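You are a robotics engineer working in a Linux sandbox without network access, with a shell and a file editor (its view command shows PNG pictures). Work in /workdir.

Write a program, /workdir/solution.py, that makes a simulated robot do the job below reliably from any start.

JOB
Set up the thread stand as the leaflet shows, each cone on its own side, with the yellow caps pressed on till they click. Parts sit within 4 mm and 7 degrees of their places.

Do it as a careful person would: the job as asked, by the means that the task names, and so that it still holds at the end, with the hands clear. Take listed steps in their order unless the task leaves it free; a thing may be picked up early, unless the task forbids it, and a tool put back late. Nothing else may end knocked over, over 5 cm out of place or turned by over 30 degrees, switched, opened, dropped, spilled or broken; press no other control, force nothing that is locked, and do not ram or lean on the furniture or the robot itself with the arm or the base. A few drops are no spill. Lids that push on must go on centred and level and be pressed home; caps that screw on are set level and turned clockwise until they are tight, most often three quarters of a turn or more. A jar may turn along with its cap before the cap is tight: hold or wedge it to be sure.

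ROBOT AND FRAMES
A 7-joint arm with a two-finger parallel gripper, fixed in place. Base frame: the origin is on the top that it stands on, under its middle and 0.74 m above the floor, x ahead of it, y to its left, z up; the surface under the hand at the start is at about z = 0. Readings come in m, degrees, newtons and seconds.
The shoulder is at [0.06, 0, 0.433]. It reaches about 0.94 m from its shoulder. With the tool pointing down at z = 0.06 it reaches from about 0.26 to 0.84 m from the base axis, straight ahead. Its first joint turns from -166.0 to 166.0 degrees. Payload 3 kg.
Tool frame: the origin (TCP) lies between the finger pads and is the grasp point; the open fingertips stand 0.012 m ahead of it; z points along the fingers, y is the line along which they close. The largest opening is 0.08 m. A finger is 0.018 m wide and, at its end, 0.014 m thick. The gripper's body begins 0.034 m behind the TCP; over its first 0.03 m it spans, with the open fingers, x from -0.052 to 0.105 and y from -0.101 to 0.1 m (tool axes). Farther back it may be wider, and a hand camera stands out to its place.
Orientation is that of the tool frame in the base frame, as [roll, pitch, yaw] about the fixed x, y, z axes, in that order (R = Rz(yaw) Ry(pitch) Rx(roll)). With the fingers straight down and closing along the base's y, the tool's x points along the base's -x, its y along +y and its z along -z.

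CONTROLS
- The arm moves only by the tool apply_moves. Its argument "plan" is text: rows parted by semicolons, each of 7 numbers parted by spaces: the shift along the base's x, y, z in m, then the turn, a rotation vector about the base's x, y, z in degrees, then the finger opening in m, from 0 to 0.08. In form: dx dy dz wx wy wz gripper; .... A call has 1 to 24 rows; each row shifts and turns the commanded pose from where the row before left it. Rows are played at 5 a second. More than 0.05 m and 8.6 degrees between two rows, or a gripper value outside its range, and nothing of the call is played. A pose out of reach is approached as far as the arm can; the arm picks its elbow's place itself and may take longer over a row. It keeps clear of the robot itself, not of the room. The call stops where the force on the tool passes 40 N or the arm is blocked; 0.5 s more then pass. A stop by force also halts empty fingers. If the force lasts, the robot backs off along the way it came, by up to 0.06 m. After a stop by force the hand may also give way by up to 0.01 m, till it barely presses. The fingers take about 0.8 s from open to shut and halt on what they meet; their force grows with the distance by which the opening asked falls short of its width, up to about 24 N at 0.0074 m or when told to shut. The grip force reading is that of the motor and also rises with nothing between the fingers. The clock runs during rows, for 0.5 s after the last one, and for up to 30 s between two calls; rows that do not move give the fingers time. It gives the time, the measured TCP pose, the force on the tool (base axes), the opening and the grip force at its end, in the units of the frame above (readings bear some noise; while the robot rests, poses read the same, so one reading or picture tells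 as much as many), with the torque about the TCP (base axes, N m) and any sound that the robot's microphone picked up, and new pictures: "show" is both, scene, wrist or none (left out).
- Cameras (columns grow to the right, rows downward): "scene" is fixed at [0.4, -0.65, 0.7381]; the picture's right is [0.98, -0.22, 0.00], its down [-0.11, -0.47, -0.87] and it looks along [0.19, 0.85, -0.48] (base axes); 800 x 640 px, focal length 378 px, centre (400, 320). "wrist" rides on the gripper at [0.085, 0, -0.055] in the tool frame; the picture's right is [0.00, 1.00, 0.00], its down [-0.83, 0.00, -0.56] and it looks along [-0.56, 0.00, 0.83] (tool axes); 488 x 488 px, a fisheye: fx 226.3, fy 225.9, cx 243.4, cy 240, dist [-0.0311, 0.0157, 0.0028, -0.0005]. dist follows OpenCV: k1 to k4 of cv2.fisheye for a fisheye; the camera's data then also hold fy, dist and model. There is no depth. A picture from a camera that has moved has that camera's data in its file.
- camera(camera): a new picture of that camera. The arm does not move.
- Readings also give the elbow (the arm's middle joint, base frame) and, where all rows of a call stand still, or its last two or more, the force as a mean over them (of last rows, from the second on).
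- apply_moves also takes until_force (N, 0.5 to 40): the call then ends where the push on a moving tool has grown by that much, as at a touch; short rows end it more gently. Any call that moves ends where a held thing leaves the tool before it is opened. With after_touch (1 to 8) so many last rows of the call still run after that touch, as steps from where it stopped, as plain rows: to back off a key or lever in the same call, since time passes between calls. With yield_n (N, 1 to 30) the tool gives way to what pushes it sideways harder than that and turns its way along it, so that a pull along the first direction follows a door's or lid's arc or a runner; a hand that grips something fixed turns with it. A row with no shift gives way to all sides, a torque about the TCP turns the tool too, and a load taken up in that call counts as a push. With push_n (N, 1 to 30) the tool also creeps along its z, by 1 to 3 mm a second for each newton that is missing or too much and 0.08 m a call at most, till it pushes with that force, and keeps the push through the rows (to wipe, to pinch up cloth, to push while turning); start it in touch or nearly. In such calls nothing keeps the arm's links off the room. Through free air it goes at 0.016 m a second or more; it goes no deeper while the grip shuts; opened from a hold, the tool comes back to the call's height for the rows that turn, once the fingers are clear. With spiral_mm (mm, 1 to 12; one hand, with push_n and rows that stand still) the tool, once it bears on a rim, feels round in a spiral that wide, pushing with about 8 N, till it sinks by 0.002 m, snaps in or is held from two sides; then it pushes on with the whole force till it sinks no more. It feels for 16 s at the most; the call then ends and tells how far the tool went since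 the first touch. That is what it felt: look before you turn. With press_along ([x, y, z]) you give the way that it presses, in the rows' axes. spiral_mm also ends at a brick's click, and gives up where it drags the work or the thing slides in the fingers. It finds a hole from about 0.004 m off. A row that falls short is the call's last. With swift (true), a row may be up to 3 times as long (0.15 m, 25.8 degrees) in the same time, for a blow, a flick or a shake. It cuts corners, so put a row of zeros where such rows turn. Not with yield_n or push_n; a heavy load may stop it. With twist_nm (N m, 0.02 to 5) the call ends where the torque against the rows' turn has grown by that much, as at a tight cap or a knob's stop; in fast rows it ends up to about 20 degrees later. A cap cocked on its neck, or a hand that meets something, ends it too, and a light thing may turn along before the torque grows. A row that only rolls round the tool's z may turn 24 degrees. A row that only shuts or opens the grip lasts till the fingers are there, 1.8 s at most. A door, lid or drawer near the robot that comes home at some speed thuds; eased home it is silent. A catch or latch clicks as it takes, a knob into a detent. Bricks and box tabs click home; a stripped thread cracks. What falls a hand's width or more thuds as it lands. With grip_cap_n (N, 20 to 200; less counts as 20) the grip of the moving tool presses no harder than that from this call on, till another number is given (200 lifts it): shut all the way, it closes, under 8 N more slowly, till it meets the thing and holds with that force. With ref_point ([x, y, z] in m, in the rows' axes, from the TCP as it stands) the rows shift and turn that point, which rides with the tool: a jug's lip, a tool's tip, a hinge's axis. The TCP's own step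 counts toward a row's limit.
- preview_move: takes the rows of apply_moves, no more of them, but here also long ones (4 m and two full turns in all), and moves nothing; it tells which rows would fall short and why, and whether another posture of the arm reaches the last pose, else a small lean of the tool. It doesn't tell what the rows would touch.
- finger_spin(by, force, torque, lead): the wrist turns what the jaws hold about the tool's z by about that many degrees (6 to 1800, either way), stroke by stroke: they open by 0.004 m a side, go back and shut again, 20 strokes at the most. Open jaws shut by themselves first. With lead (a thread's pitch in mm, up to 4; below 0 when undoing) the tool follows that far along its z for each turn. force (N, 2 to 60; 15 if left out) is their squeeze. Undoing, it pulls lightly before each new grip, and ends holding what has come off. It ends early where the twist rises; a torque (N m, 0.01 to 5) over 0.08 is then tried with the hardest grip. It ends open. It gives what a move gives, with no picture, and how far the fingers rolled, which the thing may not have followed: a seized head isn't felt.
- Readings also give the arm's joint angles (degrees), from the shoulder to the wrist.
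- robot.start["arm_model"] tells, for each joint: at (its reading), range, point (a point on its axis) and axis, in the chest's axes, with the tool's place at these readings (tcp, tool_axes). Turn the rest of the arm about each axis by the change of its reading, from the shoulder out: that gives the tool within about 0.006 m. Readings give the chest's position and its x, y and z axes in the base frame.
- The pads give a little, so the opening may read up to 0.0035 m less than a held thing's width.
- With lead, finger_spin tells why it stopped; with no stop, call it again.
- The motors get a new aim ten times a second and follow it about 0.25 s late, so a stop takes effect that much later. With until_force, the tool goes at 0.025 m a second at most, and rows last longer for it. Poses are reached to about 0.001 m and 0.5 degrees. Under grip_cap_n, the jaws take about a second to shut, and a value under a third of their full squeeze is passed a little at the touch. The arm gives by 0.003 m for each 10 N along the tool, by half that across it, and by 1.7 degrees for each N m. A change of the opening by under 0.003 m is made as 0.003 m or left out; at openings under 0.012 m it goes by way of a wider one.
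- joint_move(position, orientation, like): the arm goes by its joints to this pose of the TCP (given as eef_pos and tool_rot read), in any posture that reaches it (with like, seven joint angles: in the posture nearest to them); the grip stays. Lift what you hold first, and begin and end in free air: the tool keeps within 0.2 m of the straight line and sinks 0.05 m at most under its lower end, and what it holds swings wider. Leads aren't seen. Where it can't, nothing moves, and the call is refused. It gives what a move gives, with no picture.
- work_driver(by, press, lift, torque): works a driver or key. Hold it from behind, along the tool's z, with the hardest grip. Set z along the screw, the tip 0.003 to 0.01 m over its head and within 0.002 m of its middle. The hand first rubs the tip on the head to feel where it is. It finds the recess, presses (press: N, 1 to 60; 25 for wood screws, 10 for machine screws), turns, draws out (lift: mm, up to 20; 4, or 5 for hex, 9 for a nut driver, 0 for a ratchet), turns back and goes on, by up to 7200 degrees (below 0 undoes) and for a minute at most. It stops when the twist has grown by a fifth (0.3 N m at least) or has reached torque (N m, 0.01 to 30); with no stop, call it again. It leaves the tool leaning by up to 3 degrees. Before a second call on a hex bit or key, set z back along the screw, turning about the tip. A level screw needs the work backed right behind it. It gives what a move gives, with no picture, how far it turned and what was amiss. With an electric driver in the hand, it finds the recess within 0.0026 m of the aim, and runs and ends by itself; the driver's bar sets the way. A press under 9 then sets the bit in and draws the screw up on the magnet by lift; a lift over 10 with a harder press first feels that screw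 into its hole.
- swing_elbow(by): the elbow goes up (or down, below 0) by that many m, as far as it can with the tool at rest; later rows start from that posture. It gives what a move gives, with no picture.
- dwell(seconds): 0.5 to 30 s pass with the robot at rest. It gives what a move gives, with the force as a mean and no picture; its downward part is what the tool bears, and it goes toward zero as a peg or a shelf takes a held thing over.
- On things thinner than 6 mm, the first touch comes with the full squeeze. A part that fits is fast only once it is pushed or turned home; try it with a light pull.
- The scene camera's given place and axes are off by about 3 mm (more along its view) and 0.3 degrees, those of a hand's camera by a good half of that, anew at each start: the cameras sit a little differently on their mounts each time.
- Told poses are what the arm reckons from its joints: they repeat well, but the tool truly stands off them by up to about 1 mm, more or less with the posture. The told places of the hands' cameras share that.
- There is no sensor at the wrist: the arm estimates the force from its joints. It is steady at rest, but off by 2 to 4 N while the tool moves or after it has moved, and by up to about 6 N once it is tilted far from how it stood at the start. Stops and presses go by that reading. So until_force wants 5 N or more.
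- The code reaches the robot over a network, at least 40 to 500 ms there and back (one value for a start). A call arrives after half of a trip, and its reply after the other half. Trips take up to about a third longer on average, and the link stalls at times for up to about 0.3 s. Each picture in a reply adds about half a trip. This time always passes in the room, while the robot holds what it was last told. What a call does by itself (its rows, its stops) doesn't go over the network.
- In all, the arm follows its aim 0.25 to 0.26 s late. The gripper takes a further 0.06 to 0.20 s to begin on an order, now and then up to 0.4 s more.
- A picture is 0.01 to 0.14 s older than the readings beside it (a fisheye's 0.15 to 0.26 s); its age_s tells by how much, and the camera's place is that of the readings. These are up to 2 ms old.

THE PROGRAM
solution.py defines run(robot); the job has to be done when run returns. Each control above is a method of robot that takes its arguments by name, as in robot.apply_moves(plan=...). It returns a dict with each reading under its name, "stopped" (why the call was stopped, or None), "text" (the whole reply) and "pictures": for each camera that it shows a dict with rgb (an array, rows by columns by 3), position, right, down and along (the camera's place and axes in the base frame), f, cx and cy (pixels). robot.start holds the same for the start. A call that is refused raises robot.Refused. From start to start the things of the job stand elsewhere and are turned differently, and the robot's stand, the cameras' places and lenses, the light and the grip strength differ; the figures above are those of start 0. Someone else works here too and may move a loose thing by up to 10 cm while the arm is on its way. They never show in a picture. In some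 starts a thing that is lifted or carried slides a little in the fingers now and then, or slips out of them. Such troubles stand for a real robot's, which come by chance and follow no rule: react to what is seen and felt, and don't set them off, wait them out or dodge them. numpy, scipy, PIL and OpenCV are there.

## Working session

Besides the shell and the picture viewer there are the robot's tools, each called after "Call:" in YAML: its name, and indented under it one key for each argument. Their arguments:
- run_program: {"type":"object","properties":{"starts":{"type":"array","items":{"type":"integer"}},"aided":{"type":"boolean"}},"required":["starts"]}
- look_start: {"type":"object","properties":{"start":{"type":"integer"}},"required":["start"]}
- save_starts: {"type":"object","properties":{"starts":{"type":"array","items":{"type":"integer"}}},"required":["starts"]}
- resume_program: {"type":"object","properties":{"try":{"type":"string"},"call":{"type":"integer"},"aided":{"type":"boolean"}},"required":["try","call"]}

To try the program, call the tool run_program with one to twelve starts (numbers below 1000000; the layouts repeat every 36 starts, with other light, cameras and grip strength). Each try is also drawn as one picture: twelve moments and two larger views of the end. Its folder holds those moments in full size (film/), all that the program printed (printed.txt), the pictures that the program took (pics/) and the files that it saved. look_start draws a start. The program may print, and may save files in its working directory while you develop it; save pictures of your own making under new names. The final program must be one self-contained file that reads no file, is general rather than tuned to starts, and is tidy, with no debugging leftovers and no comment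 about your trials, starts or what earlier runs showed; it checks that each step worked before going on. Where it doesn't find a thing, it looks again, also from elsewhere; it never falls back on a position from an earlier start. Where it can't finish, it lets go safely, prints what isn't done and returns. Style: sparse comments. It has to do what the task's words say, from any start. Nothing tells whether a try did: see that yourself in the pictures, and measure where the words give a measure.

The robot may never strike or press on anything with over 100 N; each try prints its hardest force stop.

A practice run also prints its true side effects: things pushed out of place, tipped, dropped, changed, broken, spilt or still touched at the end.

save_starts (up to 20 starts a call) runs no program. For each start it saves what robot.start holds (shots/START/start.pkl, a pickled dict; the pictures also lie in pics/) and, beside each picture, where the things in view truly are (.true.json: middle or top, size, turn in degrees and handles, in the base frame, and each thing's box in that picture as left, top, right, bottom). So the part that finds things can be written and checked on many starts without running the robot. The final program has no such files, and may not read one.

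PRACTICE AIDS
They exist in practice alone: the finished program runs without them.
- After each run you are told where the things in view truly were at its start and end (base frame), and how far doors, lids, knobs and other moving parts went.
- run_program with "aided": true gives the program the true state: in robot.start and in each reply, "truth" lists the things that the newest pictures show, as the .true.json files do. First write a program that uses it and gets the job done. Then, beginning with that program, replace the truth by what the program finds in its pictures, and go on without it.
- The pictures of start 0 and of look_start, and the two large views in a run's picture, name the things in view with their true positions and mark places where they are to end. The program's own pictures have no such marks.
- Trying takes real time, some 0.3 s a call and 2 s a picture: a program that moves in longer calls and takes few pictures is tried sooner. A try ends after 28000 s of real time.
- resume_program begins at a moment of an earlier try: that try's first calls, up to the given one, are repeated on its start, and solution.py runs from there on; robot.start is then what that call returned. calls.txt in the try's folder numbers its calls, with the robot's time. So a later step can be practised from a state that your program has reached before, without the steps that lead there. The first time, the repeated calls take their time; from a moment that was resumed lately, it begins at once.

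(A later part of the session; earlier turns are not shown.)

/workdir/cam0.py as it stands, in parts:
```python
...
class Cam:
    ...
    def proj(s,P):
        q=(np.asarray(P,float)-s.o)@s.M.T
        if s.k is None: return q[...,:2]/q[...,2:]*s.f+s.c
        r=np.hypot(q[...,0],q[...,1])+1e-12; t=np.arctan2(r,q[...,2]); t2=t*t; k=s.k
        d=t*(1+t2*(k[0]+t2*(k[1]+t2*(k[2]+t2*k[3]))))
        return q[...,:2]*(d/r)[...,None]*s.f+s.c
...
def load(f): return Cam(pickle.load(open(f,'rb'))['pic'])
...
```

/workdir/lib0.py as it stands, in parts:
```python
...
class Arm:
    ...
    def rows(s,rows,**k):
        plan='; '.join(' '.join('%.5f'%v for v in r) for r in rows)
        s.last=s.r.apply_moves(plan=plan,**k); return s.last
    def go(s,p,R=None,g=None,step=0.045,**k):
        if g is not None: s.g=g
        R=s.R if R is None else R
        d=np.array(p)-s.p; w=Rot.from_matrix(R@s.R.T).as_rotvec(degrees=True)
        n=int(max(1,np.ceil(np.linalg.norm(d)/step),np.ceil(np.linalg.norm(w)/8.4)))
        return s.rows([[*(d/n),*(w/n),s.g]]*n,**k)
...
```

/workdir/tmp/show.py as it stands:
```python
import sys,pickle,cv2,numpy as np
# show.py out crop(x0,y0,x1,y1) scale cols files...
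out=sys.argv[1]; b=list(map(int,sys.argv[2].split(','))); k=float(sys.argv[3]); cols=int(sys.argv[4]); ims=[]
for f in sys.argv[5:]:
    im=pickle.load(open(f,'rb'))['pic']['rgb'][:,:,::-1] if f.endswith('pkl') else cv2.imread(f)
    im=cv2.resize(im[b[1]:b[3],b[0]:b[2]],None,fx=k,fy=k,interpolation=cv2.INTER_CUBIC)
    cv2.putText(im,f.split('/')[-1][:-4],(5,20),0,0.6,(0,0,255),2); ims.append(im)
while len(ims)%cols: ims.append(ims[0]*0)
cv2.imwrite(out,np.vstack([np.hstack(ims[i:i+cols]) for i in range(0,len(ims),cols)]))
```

View /workdir/tmp/b.png

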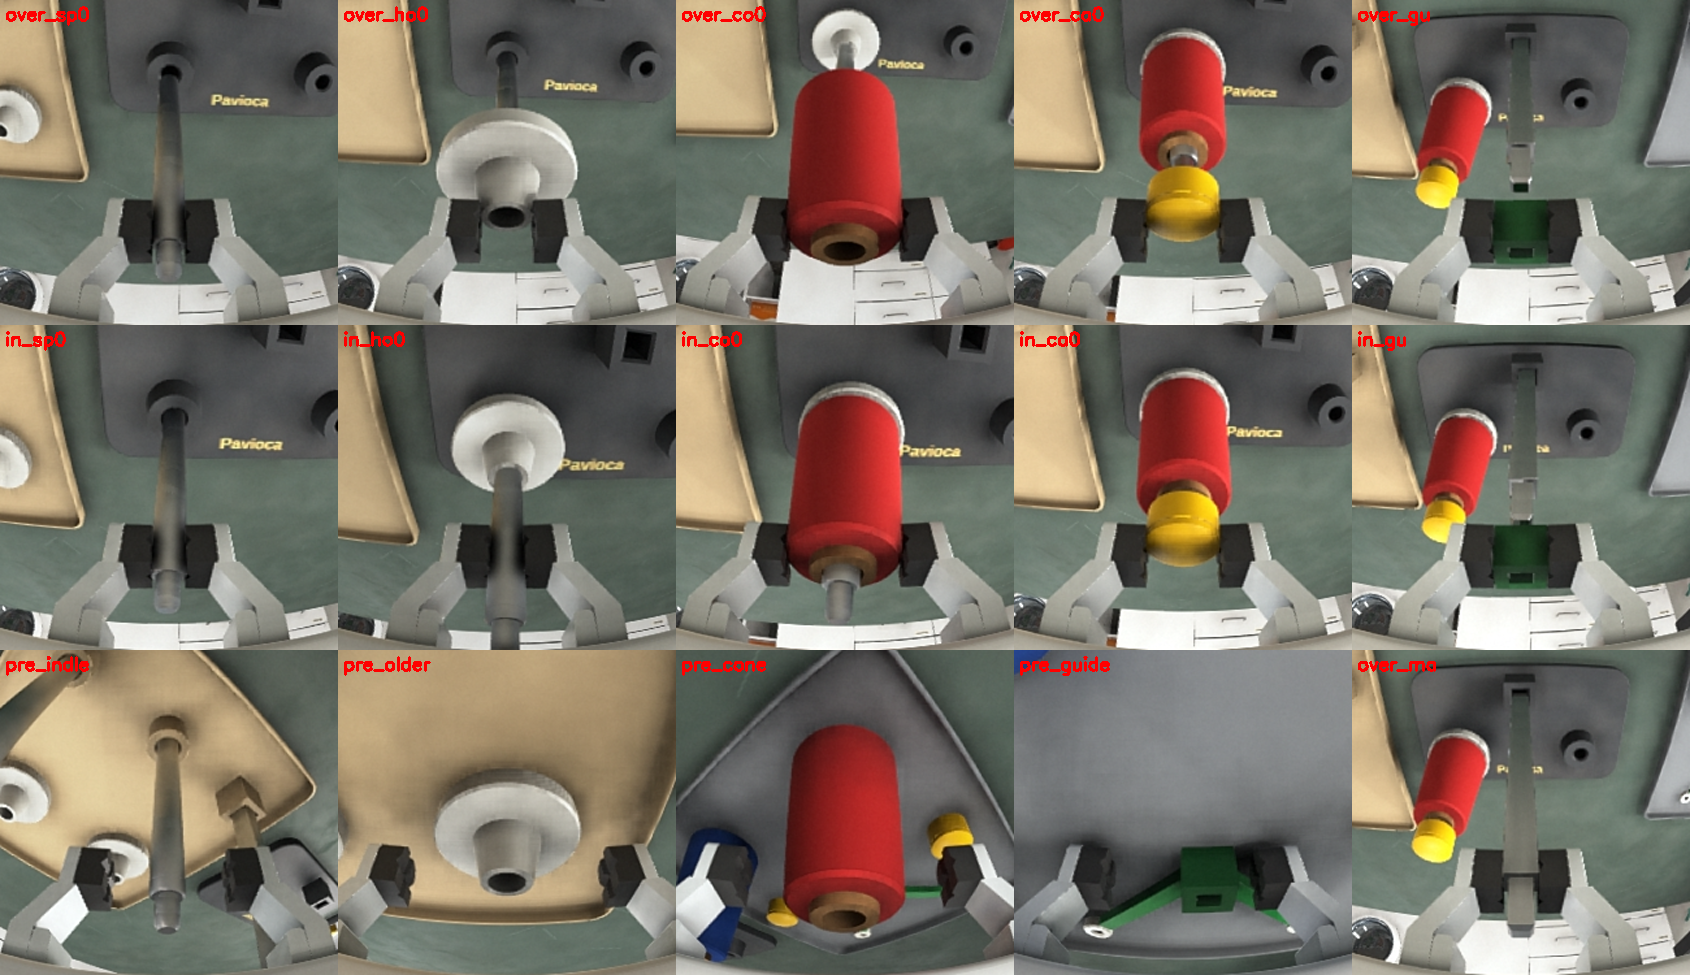

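```bash
cd /workdir; mkdir -p src
cat > src/a_arm.py <<'E'
import numpy as np
import cv2
from scipy.spatial.transform import Rotation

MM = 0.001
EX, EY, UP = np.eye(3)
DOWN = np.diag([-1.0, 1.0, -1.0])


# ---------------------------------------------------------------- geometry

def rot(axis, degrees):
    """Rotation matrices about axis 0, 1 or 2."""
    a = np.radians(degrees)
    m = np.zeros(np.shape(a) + (3, 3))
    i, j = (axis + 1) % 3, (axis + 2) % 3
    m[..., axis, axis] = 1
    m[..., i, i] = m[..., j, j] = np.cos(a)
    m[..., j, i] = np.sin(a)
    m[..., i, j] = -np.sin(a)
    return m


def turn(vector):
    return Rotation.from_rotvec(vector).as_matrix()


def turn_between(start, end):
    return Rotation.from_matrix(end @ np.swapaxes(start, -1, -2)).as_rotvec()


def norm(v):
    return np.linalg.norm(v, axis=-1)


def unit(v):
    return v / (norm(v)[..., None] + 1e-12)


def heading(v):
    return np.degrees(np.arctan2(v[..., 1], v[..., 0]))


def wrap(angle, period=360.0):
    return (angle + period / 2) % period - period / 2


def grid(*axes):
    return np.stack(np.meshgrid(*axes, indexing="ij"), -1).reshape(-1, len(axes))


def span(low, high, step):
    return np.linspace(low, high, int(np.ceil(abs(high - low) / step - 1e-9)) + 1)


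# ---------------------------------------------------------------- the arm's model

SHOULDER = np.array([0.06, 0.0, 0.433])
LIMITS = np.array([[-164, 164], [-99, 99], [-164, 164], [29, 174], [-164, 164], [-33, 179], [-209, 119.0]])
JOINT_AXES = (2, 1, 2, 1, 2, 1, 2)
LINKS = {2: [0.0825, 0, 0.316], 3: [-0.0825, 0, 0.384], 5: [-0.088, 0, 0.207]}
HAND_BOXES = MM * np.array([
    [[-24, -103, -65], [24, 103, -35]], [[-31, -106, -108], [31, 106, -65]],
    [[-54, -18, -90], [-30, 18, -47]], [[72, -15, -90], [114, 15, -52]],
    [[28, -7, -105], [80, 7, -72]], [[-50, -85, -175], [50, 85, -108]]])
FINGER_BOXES = MM * np.array([[[-10, 0, -12], [10, 17, 12]], [[-11, 3, -36], [11, 28, -12]]])
STAND = np.concatenate([
    grid(span(-0.2, 0.145, 0.015), [-0.13, 0.215], [0.08, 0.1]),
    grid([0.145], span(-0.13, 0.215, 0.012), [0.08, 0.1]),
    grid(span(-0.1, 0.13, 0.03), span(-0.11, 0.2, 0.03), [0.1]),
    grid([-0.14], [0.15, 0.19], span(0.1, 1.0, 0.04))])


def forward(q):
    """TCP, tool axes, and each joint's point and frame, for postures q in degrees."""
    frame = np.broadcast_to(np.eye(3), q.shape[:-1] + (3, 3))
    at = np.broadcast_to(SHOULDER, q.shape[:-1] + (3,))
    points, frames = [], []
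    for i, axis in enumerate(JOINT_AXES):
        frame = frame @ rot(axis, q[..., i])
        points.append(at)
        frames.append(frame)
        if i in LINKS:
            at = at + frame @ LINKS[i]
    return at, frame, np.stack(points, -2), np.stack(frames, -3)


def inverse(p, R, seeds, rounds=30):
    """Postures near the seeds that reach the poses, and which of them do."""
    q = np.array(seeds, float)
    for left in range(rounds, -1, -1):
        at, frame, points, frames = forward(q)
        error = np.concatenate([p - at, 0.3 * turn_between(frame, R)], -1)
        if not left or norm(error).max() < 1e-4:
            break
        axes = np.stack([frames[:, i, :, a] for i, a in enumerate(JOINT_AXES)], 1)
        J = np.concatenate([np.cross(axes, at[:, None] - points), 0.3 * axes], -1)
        room = np.minimum(q - LIMITS[:, 0], LIMITS[:, 1] - q)
        weighted = J * np.clip(room / 25, 0.05, 1)[..., None]
        damping = (1e-5 + 0.03 * norm(error))[:, None, None] * np.eye(6)
        step = weighted @ np.linalg.solve(np.swapaxes(J, 1, 2) @ weighted + damping, error[..., None])
        q = np.clip(q + np.degrees(step[..., 0]), LIMITS[:, 0], LIMITS[:, 1])
    return q, norm(error) < 4e-4


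def seed_postures(p, R, swivel):
    """Rough postures for the poses, the elbow swung sideways by swivel degrees."""
    wrist = p - 0.207 * R[:, :, 2] - SHOULDER
    wrist[:, :2] -= 0.06 * unit(wrist[:, :2])
    reach = np.clip(norm(wrist), 0.22, 0.7)
    bend = 26.8 + np.degrees(np.arccos((reach ** 2 - 0.2609) / 0.2565))
    local = np.array(LINKS[2]) + rot(1, bend) @ LINKS[3]
    pitch = np.degrees(np.arccos(unit(wrist)[:, 2]) - np.arctan2(local[:, 0], local[:, 2]))
    upper = turn(unit(wrist) * np.radians(swivel)) @ rot(2, heading(wrist)) @ rot(1, pitch)
    side = np.where(pitch < 0, -1.0, 1.0) if swivel == 0 else np.ones(len(p))
    q1 = heading(upper[:, :, 2] * side[:, None])
    side = np.where(abs(wrap(q1 - heading(wrist))) > 100, -side, side)
    q1 = heading(upper[:, :, 2] * side[:, None])
    q2 = side * np.degrees(np.arccos(np.clip(upper[:, 2, 2], -1, 1)))
    q3 = heading((np.swapaxes(rot(2, q1) @ rot(1, q2), 1, 2) @ upper)[:, :, 0])
    hand = np.swapaxes(upper @ rot(1, bend), 1, 2) @ R
    q5 = heading(hand[:, :, 2])
    q5 = np.where((abs(q5) > 100) & (hand[:, 2, 2] > 0.85), wrap(q5 + 180), q5)
    hand = np.swapaxes(rot(2, q5), 1, 2) @ hand
    q6 = np.degrees(np.arctan2(hand[:, 0, 2], hand[:, 2, 2]))
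    q7 = wrap(heading((np.swapaxes(rot(1, q6), 1, 2) @ hand)[:, :, 0]) + 45) - 45
    return np.clip(np.stack([q1, q2, q3, bend, q5, q6, q7], 1), LIMITS[:, 0] + 5, LIMITS[:, 1] - 5)


def hand_boxes(opening):
    finger = FINGER_BOXES + [0, opening / 2, 0]
    other = finger * [1, -1, 1]
    other[:, :, 1] = other[:, ::-1, 1]
    return np.concatenate([HAND_BOXES, finger, other])


def box_corners(boxes):
    return np.concatenate([grid(*box.T) for box in boxes])


def hand_clearance(p, R, boxes, points):
    """Least distance from boxes in the tool frame to the points and the table, for each pose."""
    gap = (p[:, 2] + (R[:, 2] @ box_corners(boxes).T).min(1)).astype(np.float32)
    gap += 0.006
    near = (points > p.min(0) - 0.22).all(1) & (points < p.max(0) + 0.22).all(1)
    if near.any():
        local = ((points[near] - p[:, None]) @ R).astype(np.float32).transpose(2, 0, 1).copy()
        for low, high in boxes.astype(np.float32):
            d = [np.maximum(low[i] - local[i], local[i] - high[i]) for i in range(3)]
            outside = np.sqrt(sum(np.maximum(v, 0) ** 2 for v in d))
            inside = np.minimum(np.maximum(np.maximum(d[0], d[1]), d[2]), 0)
            gap = np.minimum(gap, (outside + inside).min(1))
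    return gap


def arm_clearance(q, points):
    """Least distances of the arm's links to the points, and of the hand and wrist to the arm itself."""
    p, R, at, frames = forward(q)
    elbow, wrist, side, forearm = at[:, 3], at[:, 4], frames[:, 4, :, 1], frames[:, 4, :, 2]
    balls = [(p - 0.17 * R[:, :, 2], 0.05), (p - 0.24 * R[:, :, 2], 0.05), (wrist, 0.058),
             (wrist + 0.075 * side, 0.055), (wrist - 0.1 * forearm + 0.075 * side, 0.045),
             (wrist - 0.2 * forearm + 0.03 * side, 0.06), (wrist - 0.3 * forearm, 0.068), (elbow, 0.11)]
    centres = np.stack([c for c, _ in balls], 1)
    radii = np.array([r for _, r in balls])
    flat = centres.reshape(-1, 3)
    high = points[points[:, 2] > flat[:, 2].min() - 0.15]
    squares = (flat ** 2).sum(1)[:, None] + (high ** 2).sum(1) - 2 * flat @ high.T
    room = np.sqrt(np.maximum(squares.min(1, initial=1.0), 0)).reshape(len(q), -1)
    room = (np.minimum(room, centres[:, :, 2]) - radii).min(1)

    corners = p[:, None] + box_corners(HAND_BOXES) @ np.swapaxes(R, 1, 2)
    probes = np.concatenate([centres[:, :5], corners, p[:, None]], 1)
    sizes = np.concatenate([radii[:5], np.zeros(corners.shape[1]), [0.02]])
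    own = np.full(len(q), 1.0)
    across = frames[:, 1, :, 1] * 0.07
    for a, b, radius in ((SHOULDER - 0.3 * UP + 0 * p, SHOULDER + 0 * p, 0.075),
                         (SHOULDER - across, SHOULDER + across, 0.065),
                         (SHOULDER + 0 * p, SHOULDER + 0.2 * frames[:, 1, :, 2], 0.065)):
        d = (b - a)[:, None]
        t = np.clip(((probes - a[:, None]) * d).sum(-1) / (d ** 2).sum(-1), 0, 1)
        own = np.minimum(own, (norm(probes - a[:, None] - t[..., None] * d) - sizes).min(1) - radius)
    return room, own


def posture_cost(q, points):
    room, own = arm_clearance(q, points)
    slack = np.minimum(q - LIMITS[:, 0], LIMITS[:, 1] - q)
    cost = (np.maximum(1 - slack / 18, 0) ** 2).sum(1) * 3
    cost += 4 * np.maximum(1 - room / 0.04, 0) ** 2 + 4 * np.maximum(1 - own / 0.04, 0) ** 2
    cost += 0.5 * (q[:, 4] / 90) ** 2 + 0.3 * (q[:, 2] / 90) ** 2 + 0.1 * ((q[:, 6] + 45) / 150) ** 2
    return np.where((room < 0.005) | (own < 0.005), np.inf, cost)
E
cat > tmp/t1.py <<'E'
import sys,pickle,time; sys.path.insert(0,'.'); exec(open('src/a_arm.py').read())
for q,p in (([-148.1, -74.1, 126.6, 142.9, 111.6, 55.4, -158.0],[0.2901, -0.2791, 0.0251]),([-35.1, 59.0, 10.2, 75.7, -12.2, 46.3, -156.0],[0.7109, -0.3377, 0.1134]),([56.5, -46.5, -63.0, 173.6, -57.8, 53.6, -72.8],[0.3205,0.0422,0.2497]),([-94.4, -77.6, 71.8, 31.0, 50.3, 124.6, -84.6],[0.4474, 0.5491, 0.4934])):
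    print(np.round((forward(np.array(q))[0]-p)*1000,1),arm_clearance(np.array([q]),STAND))
Y=np.arange(0,360,15.)
for r,z in((.16,.115),(.2,.115),(.2,.02),(.23,.02),(.5,.02),(.8,.02),(.84,.02),(.866,.115)):
  print('r',r,'z',z)
  for th in(-45,-30,0,15,30,45,60,80):
    R=rot(2,Y)@rot(1,th)@DOWN; p=np.tile(SHOULDER*[1,1,0]+[r*np.cos(.5),r*np.sin(.5),z],(len(Y),1)); best=np.full(len(Y),np.inf); t=time.time()
    for sw in(0,30,-30,60,-60):
        q,ok=inverse(p,R,seed_postures(p,R,sw)); best=np.minimum(best,np.where(ok,posture_cost(q,STAND),np.inf))
    h=hand_clearance(p,R,hand_boxes(.04),STAND)
    if np.isfinite(best[h>0.005]).any(): print('  %3d '%th+''.join('.' if not np.isfinite(b) else ('x' if g<.005 else str(min(9,int(b)))) for b,g in zip(best,h)),end=';')
  print(round(time.time()-t,2))
E
python3 tmp/t1.py
cat > solution.py <<'E'
import sys,os
sys.path.insert(0,'/workdir')
from lib0 import *
exec(open('/workdir/src/a_arm.py').read())
LOG=open('log.txt','w')
def log(*a): print(*a,file=LOG,flush=True)
def run(robot):
    a=Arm(robot)
    def st(n,p=None,R=None):
        r=a.last; log(n,r['t'],np.round((a.p-p)*1000,1) if p is not None else a.p,np.round(np.degrees(turn_between(R,a.R)),2) if R is not None else '',r['ft_force'],r['stopped'],r['joint angles'])
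    def jm(q):
        p,R,_,_=forward(np.array(q,float))
        try:
            a.last=robot.joint_move(position=[float(v) for v in p],orientation=[float(v) for v in Rot.from_matrix(R).as_euler('xyz',degrees=True)],like=[float(v) for v in q]); log('want',np.round(q,1)); st('jm',p,R)
        except robot.Refused as e: log('refused',np.round(q,1),e)
        return p,R
    a.go([*a.p[:2],0.4])
    p,R=jm([0,0,0,120,0,60,0]); log(a.last['text'])
    p,R=jm([20,10,20,120,-20,60,-100])
    for k in range(3): a.rows([[0,0,0,0,0,0,.08]]); st('zero',p,R)
    for k in range(5): a.rows([[.0005,0,0,0,0,0,.08]]); p=p+[.0005,0,0]; st('+.5x',p,R)
    for k in range(5): a.rows([[-.0005,0,0,0,0,0,.08]]); p=p-[.0005,0,0]; st('-.5x',p,R)
    for k in range(3): a.rows([[0,0,-.02,0,0,0,.08]]*2); p=p-[0,0,.04]; st('-40z',p,R)
    for k in range(3): a.rows([[0,0,-.003,0,0,0,.08]]*4,until_force=8); p=p-[0,0,.012]; st('-12z uf',p,R)
    for k in range(3): a.go(p,R); st('go',p,R)
    p,R=jm([20,10,20,120,-20,60,-100])
    p,R=jm([22,10,20,120,-20,60,-100])
    p,R=jm([60,10,-20,120,20,60,100])
    p,R=jm([60,10,-20,120,20,60,-190])
    for r,z,th,yw in ((.26,.25,0,0),(.2,.2,-30,0),(.17,.15,-45,0),(.17,.15,45,0),(.17,.15,30,90),(.84,.13,30,180)):
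        P=np.array([SHOULDER*[1,1,0]+[r*np.cos(.9),r*np.sin(.9),z]]); R=(rot(2,yw+51.6)@rot(1,abs(th))@DOWN if th>0 else rot(2,yw+51.6+180)@rot(1,th)@DOWN)[None]
        c=[(posture_cost(q,STAND)[0],q[0]) for q,ok in(inverse(P,R,seed_postures(P,R,sw)) for sw in(0,30,-30,60,-60)) if ok[0]]
        if not c: log('no ik',r,z,th,yw); continue
        c,q=min(c,key=lambda v:v[0]); log('--',r,z,th,yw,c,arm_clearance(q[None],STAND)); jm([50,0,0,120,0,60,q[6]]); p,R=jm(q)
        for dz in(-.03,.06): 
            a.rows([[0,0,dz/4,0,0,0,.08]]*4); p=p+[0,0,dz]; st('dz',p,R)
E
```

```text
[ 0.5  0.2 -0.3] (array([0.14480659]), array([0.17771759]))
[-0.4 -0.1 -0.9] (array([0.23253037]), array([0.31974901]))
[-0.2 -0.2  0.2] (array([0.27993]), array([-0.00306744]))
[ 0.4 -0.2 -0.3] (array([0.20958488]), array([0.33766719]))
r 0.16 z 0.115
  -45 ..........210000012.....;  -30 ..........5......8......;    0 ............43335.......;   15 .......................3;   30 334433................42;   45 0000012...............10;   60 0000000..............300;   80 0000xxx..............100;0.02
r 0.2 z 0.115
  -45 .......42000000000012...;  -30 .......4321111111124....;    0 .........75556........6.;   15 22222213.5..5675...44322;   30 00011124...........43211;   45 000000012..........32000;   60 0000000013.........21000;   80 00000xxx...........x0000;0.03
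r 0.2 z 0.02
  -30 .......xx0000000xxxxxx..;    0 xxxxxxxxxx21111xxxxxxxxx;   15 xxx0xxxxxxx.54xx..xxx1xx;   30 0000xxxxxx.........xx000;   45 00000xxx..........xx0000;0.01
r 0.23 z 0.02
  -30 .....x1100000000000xxxxx;    0 xx111111111111111111111x;   15 0000000xxx111222xx110000;   30 0000000xxxxx.....x100000;   45 0000000xx........x000000;0.01
r 0.5 z 0.02
  -30 111110000000000000000000;    0 000000000000000000000000;   15 000000000000000000000000;   30 000000000000111110000000;   45 00000000000013.210000000;0.04
r 0.8 z 0.02
  -30 0000000...............00;   15 ...........0000023......;   30 ..........000000000.....;   45 ..........000000000.....;0.04
r 0.84 z 0.02
  -30 .324....................;   30 .............325........;   45 ............22142.......;0.04
r 0.866 z 0.115
  -45 00000..................1;  -30 2000....................;   30 ............2000........;   45 ...........100000.......;   60 ...........0010101......;   80 ...........301310.......;0.04
```

Call:
run_program:
  starts: [17]
  aided: true

```text
start 17: the program ran to its end; ended at 79 s after 45 calls; force stops 0; side effects: none; picture: runs/007_start17/film.png
truly, at the start (base frame, m): thread stand foot middle [0.469, -0.283, 0.018], turned 178.0 degrees; cone spindle middle [0.781, -0.337, 0.067], turned -180.0 degrees; cone holder middle [0.761, -0.222, 0.018], turned -180.0 degrees; red thread cone middle [0.154, -0.343, 0.044], turned 175.0 degrees; cone spindle middle [0.711, -0.338, 0.067], turned -180.0 degrees; cone holder middle [0.661, -0.223, 0.018], turned -180.0 degrees; blue thread cone middle [0.263, -0.352, 0.044], turned 175.0 degrees; guide mast middle [0.641, -0.338, 0.091], turned -180.0 degrees; thread guide middle [0.219, -0.22, 0.013],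 turned 175.0 degrees; spindle cap middle [0.289, -0.279, 0.013], turned 175.0 degrees; spindle cap middle [0.14, -0.267, 0.013], turned 175.0 degrees; thread cone tray middle [0.214, -0.278, 0.007], turned 175.0 degrees; thread stand leaflet middle [0.49, -0.555, 0.133], turned 180.0 degrees; spindle tray middle [0.711, -0.268, 0.014], turned -180.0 degrees
truly, at the end (base frame, m): thread stand foot middle [0.469, -0.283, 0.018], turned 178.0 degrees; cone spindle middle [0.781, -0.337, 0.067], turned -180.0 degrees; cone holder middle [0.761, -0.222, 0.018], turned -180.0 degrees; cone spindle middle [0.711, -0.338, 0.067], turned -180.0 degrees; cone holder middle [0.661, -0.223, 0.018], turned -180.0 degrees; guide mast middle [0.641, -0.338, 0.091], turned -180.0 degrees
```

```bash
cd /workdir; cat $(ls -d runs/*|tail -1)/log.txt | cut -c1-260
```

```text
want [  0   0   0 120   0  60   0]
jm 3.8 [-0.3 -1.4  0.6] [ 0.   0.  -0.1] [-0.2, -0.2, 0.0] None [-5.7, -0.1, 5.6, 120.0, 0.0, 60.1, -0.1]
t: 3.8
eef_pos: [0.604, -0.0014, 0.422]
tool_rot: [180.0, 0.0, 179.9]
ft_force: [-0.2, -0.2, 0.0]
ft_torque: [0.15, 0.01, -0.03]
grip_width: 0.0799
gripper_force: 0.0
joint angles: [-5.7, -0.1, 5.6, 120.0, 0.0, 60.1, -0.1]
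elbow: [0.1419, -0.0001, 0.749]
chest position: [0.0, -0.0001, 0.433]
chest axes: [[1.0, 0.0, 0.0], [0.0, 1.0, 0.0], [0.0, 0.0, 1.0]]
want [  20   10   20  120  -20   60 -100]
jm 6.9 [-0.4 -0.4 -0. ] [-0.08  0.08 -0.05] [-0.6, -1.1, 1.2] None [18.9, 10.0, 21.2, 120.0, -20.2, 60.1, -99.9]
zero 8.4 [ 0.4 -0.3  0.2] [ 0.01  0.03 -0.13] [-1.3, -1.1, 1.0] None [18.9, 10.1, 21.1, 119.9, -20.2, 60.2, -99.8]
zero 9.2 [ 0.4 -0.3  0.2] [ 0.01  0.03 -0.13] [-1.7, -1.0, 0.8] None [18.9, 10.1, 21.1, 119.9, -20.2, 60.2, -99.8]
zero 10.0 [ 0.4 -0.3  0.2] [ 0.01  0.03 -0.13] [-1.8, -1.4, 0.8] None [18.9, 10.1, 21.1, 119.9, -20.2, 60.2, -99.8]
+.5x 10.8 [-0.1 -0.3  0.2] [ 0.01  0.03 -0.13] [-1.5, -1.0, 1.0] None [18.9, 10.1, 21.1, 119.9, -20.2, 60.2, -99.8]
+.5x 11.5 [-0.6 -0.3  0.2] [ 0.01  0.03 -0.13] [-1.8, -1.1, 0.8] None [18.9, 10.1, 21.1, 119.9, -20.2, 60.2, -99.8]
+.5x 12.3 [-0.1  0.3 -0. ] [ 0.01  0.03 -0.13] [-0.8, -0.9, 0.8] None [18.9, 10.3, 21.1, 119.7, -20.2, 60.2, -99.8]
+.5x 13.1 [-0.7  0.3  0.1] [ 0.01  0.03 -0.13] [-0.7, -0.9, 0.7] None [18.9, 10.3, 21.1, 119.7, -20.2, 60.2, -99.8]
+.5x 13.8 [ 0.2 -0.4  0.2] [ 0.01  0.03 -0.13] [-0.9, 0.0, 1.3] None [18.8, 10.4, 21.0, 119.5, -20.3, 60.2, -99.9]
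-.5x 14.6 [ 0.6 -0.4  0.3] [ 0.01  0.03 -0.13] [-0.8, -0.1, 1.1] None [18.8, 10.4, 21.0, 119.5, -20.3, 60.2, -99.9]
-.5x 15.4 [-0.1  0.3  0.3] [ 0.01  0.03 -0.13] [-1.1, -0.2, 0.2] None [18.9, 10.3, 21.1, 119.7, -20.2, 60.2, -99.8]
-.5x 16.1 [0.4 0.3 0.2] [ 0.01  0.03 -0.13] [-1.1, -0.2, 0.2] None [18.9, 10.3, 21.1, 119.7, -20.2, 60.2, -99.8]
-.5x 16.9 [-0.1 -0.6 -0. ] [ 0.01  0.03 -0.13] [-0.6, 0.0, -0.2] None [18.9, 10.1, 21.1, 119.9, -20.2, 60.1, -99.8]
-.5x 17.6 [ 0.5 -0.5 -0. ] [ 0.01  0.03 -0.13] [-0.7, 0.1, -0.4] None [18.9, 10.1, 21.1, 119.9, -20.2, 60.1, -99.8]
-40z 18.6 [ 0.1 -0.6 -0.6] [-0.08  0.08 -0.15] [-0.8, -0.5, 1.6] None [19.2, 13.9, 20.5, 121.5, -22.9, 55.6, -97.1]
-40z 19.6 [-0.3  0.3 -0.5] [-0.08  0.08 -0.15] [-1.1, -1.0, 1.9] None [19.8, 18.2, 19.6, 122.2, -25.9, 51.4, -94.2]
-40z 20.6 [ 0.2  0.6 -0.3] [ 0.01  0.03 -0.23] [0.2, -0.9, 1.1] None [20.6, 22.9, 18.2, 122.0, -29.2, 47.5, -91.2]
-12z uf 21.9 [0.3 0.4 0.4] [ 0.01  0.03 -0.13] [0.5, -1.0, 1.7] None [20.9, 24.4, 17.8, 121.9, -30.2, 46.4, -90.4]
-12z uf 23.3 [0.1 0.2 0.1] [ 0.01  0.03 -0.13] [-0.9, -2.0, 2.4] None [21.2, 25.9, 17.3, 121.8, -31.2, 45.2, -89.5]
-12z uf 24.6 [ 0.6 -0.  -0.3] [ 0.01  0.03 -0.13] [-0.4, 0.0, 2.0] None [21.5, 27.5, 16.7, 121.4, -32.2, 44.2, -88.6]
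go 25.4 [-0.5 -0.2  0.5] [ 0.01  0.03 -0.13] [0.1, -0.2, 1.5] None [21.5, 27.2, 16.8, 121.7, -32.2, 44.1, -88.6]
go 26.2 [-0.1  0.3 -0.2] [0.01 0.03 0.37] [-1.2, -0.2, 1.6] None [21.5, 27.3, 16.8, 121.6, -32.4, 44.0, -89.0]
go 27.0 [-0.1  0.3 -0.2] [ 0.01  0.03 -0.13] [-1.0, -1.2, 1.5] None [21.5, 27.4, 16.7, 121.5, -32.2, 44.1, -88.6]
want [  20   10   20  120  -20   60 -100]
jm 28.2 [ 0.1 -0.3  0.7] [ 0.14 -0.15  0.  ] [-0.3, 0.0, -0.5] None [18.0, 9.9, 22.0, 120.2, -20.4, 59.9, -99.7]
want [  22   10   20  120  -20   60 -100]
jm 29.0 [ 0.2  0.2 -0. ] [ 0.06 -0.1  -0.22] [-0.1, -1.3, 1.2] None [19.1, 10.2, 23.0, 119.9, -20.6, 60.1, -99.3]
want [ 60  10 -20 120  20  60 100]
jm 34.5 [-0.2 -0.2  0.3] [0.13 0.15 0.05] [-0.2, -1.2, -0.3] None [57.5, 9.8, -17.5, 120.0, 19.6, 59.9, 100.2]
want [  60   10  -20  120   20   60 -190]
jm 42.0 [-0.2 -0.2 -0.1] [ 0.04  0.03 -0.01] [0.7, 0.0, 0.6] None [55.3, 9.7, -15.2, 120.1, 19.2, 59.7, -189.4]
no ik 0.26 0.25 0 0
-- 0.2 0.2 -30 0 2.27545661005263 (array([0.14176214]), array([0.09418835]))
want [  50.    0.    0.  120.    0.   60. -180.]
jm 43.4 [-0.1  0.4 -0.3] [ 0.01 -0.14  0.09] [-1.9, -0.9, -1.2] None [60.8, 0.0, -10.7, 120.0, -0.1, 59.9, -180.0]
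want [  51.6  -10.6   -0.   171.4   -0.    49.2 -180. ]
jm 45.6 [-0.3 -0.5 -0.2] [ 0.29 -0.12 -0.15] [0.6, 0.5, 2.2] None [52.2, -10.9, -0.7, 171.7, -0.1, 48.9, -179.9]
dz 47.0 [0.2 0.1 0.4] [ 0.05  0.07 -0.05] [0.3, -0.2, 1.5] None [52.1, -2.7, -0.7, 170.8, 0.0, 41.8, -180.1]
dz 48.4 [-0.1 -0.3  0.2] [ 0.21 -0.05 -0.05] [-0.1, -0.5, -0.1] None [51.9, -18.3, -0.5, 171.5, -0.1, 56.7, -179.9]
-- 0.17 0.15 -45 0 0.5668635669574428 (array([0.22020813]), array([0.03687823]))
want [  50.     0.     0.   120.     0.    60.  -136.4]
jm 50.7 [-0.2  0.4  0.1] [-0.19 -0.12 -0.18] [-0.4, -1.1, -0.8] None [47.1, 0.1, 3.0, 119.9, -0.2, 60.1, -136.0]
want [ -41.6   54.5   69.8  159.8  -55.3   78.6 -136.4]
jm 54.0 [-0.1 -0.4  0. ] [-0.21 -0.1  -0.09] [-0.6, -0.4, 1.6] None [-41.1, 53.5, 69.6, 159.9, -54.6, 77.8, -136.7]
dz 55.4 [-0.2 -0.1 -0.1] [-0.29 -0.04 -0.19] [-0.5, -0.7, 0.7] None [-35.5, 55.6, 61.9, 157.6, -59.1, 75.1, -135.3]
dz 56.8 [-0.2 -0.5 -0.4] [-0.21 -0.1  -0.19] [-1.7, -0.1, -0.4] None [-46.7, 51.6, 77.9, 161.7, -49.6, 80.4, -138.4]
-- 0.17 0.15 45 0 0.5646571084297473 (array([0.22020813]), array([0.03687823]))
want [ 50.    0.    0.  120.    0.   60.   43.6]
jm 61.8 [ 0.   0.2 -0.5] [ 0.08  0.21 -0.08] [0.4, -0.1, 0.7] None [43.7, 0.1, 6.3, 119.9, 0.2, 60.1, 43.5]
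want [-41.6  54.5  69.8 159.8 -55.3  78.6  43.6]
jm 65.1 [-0.3  0.1  0.4] [0.01 0.17 0.06] [0.7, 0.0, 1.0] None [-40.3, 51.3, 69.5, 160.2, -53.2, 76.0, 41.8]
dz 66.4 [-0.8 -0.3 -0.1] [-0.07  0.23  0.06] [0.1, -0.3, 2.1] None [-34.3, 53.3, 61.4, 157.9, -57.6, 73.0, 43.3]
dz 67.8 [ 0.1 -0.5 -0.2] [ 0.09  0.11 -0.04] [0.0, 0.2, 0.0] None [-46.5, 49.9, 78.0, 161.9, -48.5, 79.2, 40.2]
no ik 0.17 0.15 30 90
-- 0.84 0.13 30 180 0.08109602782100998 (array([0.20726905]), array([0.33213588]))
want [  50.     0.     0.   120.     0.    60.  -180.1]
jm 73.8 [ 0.2 -0.1  0.1] [ 0.01 -0.14 -0.18] [-1.0, -2.2, -0.4] None [38.8, 0.0, 11.2, 120.1, -0.1, 59.9, -179.8]
want [ 5.160e+01  6.900e+01  0.000e+00  6.440e+01  1.000e-01  1.660e+01
 -1.801e+02]
jm 76.5 [ 0.4  0.  -0.2] [-0.21  0.06  0.15] [-0.1, -1.6, 0.4] None [49.4, 69.1, 2.9, 64.0, -6.0, 17.1, -176.8]
dz 77.8 [ 0.3 -0.2 -0.6] [-0.21  0.06  0.05] [-0.2, 0.2, 1.8] None [49.3, 73.9, 3.1, 59.8, -6.5, 16.6, -176.5]
dz 79.2 [-0.  -0.7 -0.6] [-0.13 -0.01  0.05] [-1.5, -0.8, 0.1] None [49.7, 64.8, 2.4, 67.6, -4.8, 17.8, -177.3]
```

```bash
cd /workdir
cat > src/b_shapes.py <<'E'


# ---------------------------------------------------------------- the things' shapes (mm; origin under the middle)

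COLOURS = ("table", "red", "blue", "yellow", "green", "tan", "white", "dark", "grey", "hole", "card", "steel", "hand")
TABLE, RED, BLUE, YELLOW, GREEN, TAN, WHITE, DARK, GREY, HOLE, CARD, STEEL, HAND = range(len(COLOURS))


def disc(radius, n=32):
    a = np.arange(n) * 2 * np.pi / n
    return radius * 2 / (1 + np.cos(np.pi / n)) * np.stack([np.cos(a), np.sin(a)], 1)


def rectangle(width, depth, corner=0.0):
    signs = np.array([[1, 1], [-1, 1], [-1, -1], [1, -1.0]])
    if not corner:
        return signs * [width / 2, depth / 2]
    a = np.radians(90 * np.arange(4)[:, None] + np.linspace(0, 90, 6))
    arcs = corner * np.stack([np.cos(a), np.sin(a)], -1)
    return (arcs + (signs * [width / 2 - corner, depth / 2 - corner])[:, None]).reshape(-1, 2)


class Solid:
    """A convex prism or frustum, with points along its edges."""

    def __init__(self, colour, outline, z0, z1, taper=1.0, at=(0, 0, 0), R=np.eye(3), mark=False, step=4.0):
        self.colour, self.mark = colour, mark
        at = np.append(at, 0)[:3]
        low, high = (MM * (np.column_stack([outline * k, np.full(len(outline), z)]) @ R.T + at)
                     for k, z in ((1, z0), (taper, z1)))
        sides = unit(np.cross(np.roll(low, -1, 0) - low, high - low))
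        axis = R[:, 2]
        self.normals = np.vstack([sides, axis, -axis])
        self.offsets = (self.normals * np.vstack([low, high[0], low[0]])).sum(1)
        self.corners = np.vstack([low, high])
        self.centre = self.corners.mean(0)
        self.radius = norm(self.corners - self.centre).max()
        edges = []
        for i, side in enumerate(sides):
            j = (i + 1) % len(sides)
            edges.append((high[i], high[j], side, axis))
            if not mark:
                edges += [(low[i], low[j], side, -axis), (low[j], high[j], side, sides[j])]
        rows = []
        for a, b, n1, n2 in edges:
            count = max(1, int(round(norm(b - a) / (step * MM))))
            rows += [np.r_[a + (b - a) * (k + 0.5) / count, unit(b - a), n1, n2, norm(b - a) / count]
                     for k in range(count)]
        self.edges = np.array(rows)

    def entry(self, origin, rays, shrink=0.0):
        """How far each ray goes before it enters, infinite for a miss."""
        slope = rays @ self.normals.T
        slope[abs(slope) < 1e-9] = 1e-9
        t = (self.offsets - shrink - self.normals @ origin) / slope
        near = np.where(slope < 0, t, 0).max(1)
        return np.where(near < np.where(slope > 0, t, np.inf).min(1), near, np.inf)


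class Shape:
    def __init__(self, solids, symmetry, extra=None):
        self.solids, self.symmetry = solids, symmetry
        self.colour = solids[0].colour
        self.edges = np.vstack([s.edges for s in solids])
        self.owner = np.concatenate([np.full(len(s.edges), i) for i, s in enumerate(solids)])
        self.corners = np.vstack([s.corners for s in solids])
        self.centre = (self.corners.min(0) + self.corners.max(0)) / 2
        self.radius = norm(self.corners - self.centre).max()
        self.height = self.corners[:, 2].max()
        points = np.vstack([self.corners, self.edges[:, :3]] + ([] if extra is None else [extra]))
        self.points = points[np.unique(np.floor(points / 0.008), axis=0, return_index=True)[1]]


def mark(colour, outline, z, at=(0, 0), R=np.eye(3)):
    return Solid(colour, outline, z - 0.5, z + 0.05, at=at, R=R, mark=True, step=2.5)


def cone_shape(colour):
    return Shape([Solid(colour, disc(26), 3, 74, 0.75), Solid(colour, disc(25), 0, 3, 1.04),
                  Solid(colour, disc(19.5), 74, 76, 0.95), Solid(TAN, disc(11.3), 76, 80),
                  mark(HOLE, disc(6.8, 16), 80), mark(HOLE, disc(13), 0, R=rot(0, 180))], 0)


def guide_shape():
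    solids = [Solid(GREEN, rectangle(19.5, 19.5), 0, 17, step=2.5), mark(HOLE, rectangle(8.6, 8.6), 17)]
    for side in (-1, 1):
        eye = np.array([55.0 * side, -56.0])
        solids += [Solid(GREEN, rectangle(62, 7), 0, 6, at=0.52 * eye, R=rot(2, heading(eye))),
                   Solid(WHITE, disc(8, 16), 0, 6, at=eye)]
    return Shape(solids, 360)


def tray_shape(colour, extra=()):
    solids = [Solid(colour, rectangle(220, 240, 10), 0, 4, step=10)]
    for angle, reach, length in ((0, 120, 204), (90, 110, 224), (180, 120, 204), (270, 110, 224)):
        R = rot(2, angle)
        solids.append(Solid(colour, rectangle(length, 3), 4, 14, at=R @ [0, reach - 1.5, 0], R=R, step=8))
    return Shape(solids + list(extra), 360 if extra else 180)


ROUND_SOCKETS = np.array([[-55.0, -18, 28], [55, -18, 28]])
SQUARE_SOCKET = np.array([0.0, 38, 36])
ROUND_SLEEVES = np.array([[-70.0, 70, 28], [0, 70, 28]])
SQUARE_SLEEVE = np.array([70.0, 70, 28])
LEAFLET_LEAN = rot(0, 62)
SHAPES = {
    "spindle": Shape([Solid(STEEL, disc(6, 20), 0, 113), Solid(STEEL, disc(4, 12), 113, 123.5, step=2.5),
                      Solid(STEEL, disc(4, 12), 123.5, 125, 0.65)], 0),
    "holder": Shape([Solid(WHITE, disc(28), 0, 10), Solid(WHITE, disc(12.5, 24), 10, 28, 0.72),
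                     mark(HOLE, disc(6.5, 16), 28), mark(HOLE, disc(6.5, 16), 0, R=rot(0, 180))], 0),
    "red cone": cone_shape(RED),
    "blue cone": cone_shape(BLUE),
    "cap": Shape([Solid(YELLOW, disc(13), 0, 17, step=2.5), mark(HOLE, disc(4.2, 12), 0, R=rot(0, 180))], 0),
    "mast": Shape([Solid(STEEL, rectangle(12, 12), 0, 155), Solid(STEEL, rectangle(8, 8), 155, 173, step=2)], 90),
    "guide": guide_shape(),
    "foot": Shape(
        [Solid(DARK, rectangle(200, 120, 20), 0, 8, step=6)]
        + [Solid(DARK, disc(15, 24), 8, s[2], at=s[:2]) for s in ROUND_SOCKETS]
        + [mark(HOLE, disc(6.8, 20), s[2], s[:2]) for s in ROUND_SOCKETS]
        + [Solid(DARK, rectangle(24, 24), 8, 36, at=SQUARE_SOCKET[:2]),
           mark(HOLE, rectangle(13, 13), 36, SQUARE_SOCKET[:2])], 360),
    "spindle tray": tray_shape(TAN, [Solid(TAN, disc(11, 20), 4, 28, at=s[:2]) for s in ROUND_SLEEVES]
                               + [Solid(TAN, rectangle(22, 22), 4, 28, at=SQUARE_SLEEVE[:2])]),
    "cone tray": tray_shape(GREY),
    "leaflet": Shape([Solid(CARD, rectangle(420, 297), -2, 0, at=(0, -26, 134), R=LEAFLET_LEAN, step=12),
                      Solid(CARD, rectangle(340, 170), 0, 2, at=(0, 11), step=20)], 360,
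                     MM * (grid(span(-210, 210, 18), span(-148, 148, 18), [0]) @ LEAFLET_LEAN.T + [0, -26, 134])),
}


class Thing:
    def __init__(self, kind, p, R):
        self.kind, self.shape = kind, SHAPES[kind]
        self.p, self.R = np.array(p, float), np.array(R, float)

    def at(self, local):
        return self.p + np.asarray(local) @ self.R.T

    def copy(self):
        return Thing(self.kind, self.p, self.R)

    @property
    def middle(self):
        return self.at(self.shape.centre)

    @property
    def top(self):
        return self.at(self.shape.height * UP)

    @property
    def lean(self):
        return np.degrees(np.arccos(np.clip(self.R[2, 2], -1, 1)))

    def trace(self, origin, rays, shrink=0.0):
        """Distance to the first hit along each ray, and the colour there."""
        depth, colour = np.full(len(rays), np.inf), np.zeros(len(rays), int)
        origin, rays = (origin - self.p) @ self.R, rays @ self.R
        for solid in [self.shape] + self.shape.solids:
            to = solid.centre - origin
            near = np.nonzero(to @ to - np.maximum(rays @ to, 0) ** 2 < solid.radius ** 2)[0]
            if solid is self.shape:
                if not len(near):
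                    break
            elif len(near):
                t = solid.entry(origin, rays[near], shrink)
                first = t < depth[near]
                depth[near[first]], colour[near[first]] = t[first], solid.colour
        return depth, colour
E
cat > dev.py <<'E'
import json,pickle,os,glob,time
import numpy as np, cv2
KIND={'thread stand foot':'foot','cone spindle':'spindle','cone holder':'holder','red thread cone':'red cone','blue thread cone':'blue cone','guide mast':'mast','thread guide':'guide','spindle cap':'cap','thread stand leaflet':'leaflet','thread cone tray':'cone tray','spindle tray':'spindle tray'}
for _f in sorted(glob.glob('/workdir/src/*.py')): exec(compile(open(_f).read(),_f,'exec'))
STARTS=[s for s in range(36) if os.path.exists(f'/workdir/shots/{s}/start.pkl')]
def to_things(T):
    out=[]
    for t in T:
        k=KIND[t['name']]; R=rot(2,t['yaw']); p=np.array([*t['centre'][:2],t['foot_top_z'][0]])
        if k=='guide': p+=R@[0,0.0271,0]
        th=Thing(k,p,R); th.raw=t; out.append(th)
    return out
def start(s):
    d=pickle.load(open(f'/workdir/shots/{s}/start.pkl','rb'))
    T=json.load(open(f'/workdir/shots/{s}/pics/000_scene.true.json'))['things']
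    for w in json.load(open(f'/workdir/shots/{s}/pics/000_wrist.true.json'))['things']:
        if not any(t['name']==w['name'] and t['centre']==w['centre'] for t in T): T.append(w)
    return d,to_things(T)
def montage(ims,cols,out):
    h=max(i.shape[0] for i in ims); w=max(i.shape[1] for i in ims)
    ims=[np.pad(i,((0,h-i.shape[0]),(0,w-i.shape[1]),(0,0))) for i in ims]
    while len(ims)%cols: ims.append(ims[0]*0)
    cv2.imwrite(out,np.vstack([np.hstack(ims[i:i+cols]) for i in range(0,len(ims),cols)]))
E
cat > tmp/t2.py <<'E'
exec(open('dev.py').read())
from cam0 import Cam, grid as gr
ims=[]
def ov(c,things,box,k,hidden=False):
    im=cv2.resize(c.rgb[box[1]:box[3],box[0]:box[2],::-1],None,fx=k,fy=k,interpolation=cv2.INTER_CUBIC)
    for t in things:
        e=t.shape.edges; P=t.at(e[:,:3]); v=(c.o-P)@t.R
        f1=(e[:,6:9]*v).sum(1)>0; f2=(e[:,9:12]*v).sum(1)>0
        ok=(f1!=f2)|(f1&f2&((e[:,6:9]*e[:,9:12]).sum(1)<.8)); P=P[ok]
        if not hidden:
            d=t.trace(c.o,unit(P-c.o),3e-4)[0]; P=P[d>norm(P-c.o)]
        for u in (c.proj(P)-box[:2]+.5)*k-.5: cv2.circle(im,(int(round(u[0])),int(round(u[1]))),1,(255,0,255),-1)
    return im
for s,box in((1,(80,240,380,560)),(16,(260,140,460,380)),(32,(220,280,520,520))):
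    d,T=start(s); ims.append(ov(Cam(d['pictures']['scene']),[t for t in T if t.kind=='leaflet'],box,2,True))
d,T=start(6)
for n,box in(('blue',(60,0,360,280)),('foot2',(0,90,300,350)),('mast',(170,100,420,340))):
    ims.append(ov(Cam(pickle.load(open(f'runs/004_start6/{n}.pkl','rb'))['pic']),T,box,2.2))
montage(ims,3,'tmp/a.png')
print({k:(len(s.edges),len(s.points)) for k,s in SHAPES.items()})
E
python3 tmp/t2.py
```

```text
{'spindle': (708, 64), 'holder': (328, 100), 'red cone': (976, 280), 'blue cone': (976, 280), 'cap': (300, 44), 'mast': (248, 88), 'guide': (392, 72), 'foot': (696, 292), 'spindle tray': (1088, 406), 'cone tray': (696, 282), 'leaflet': (348, 570)}
```

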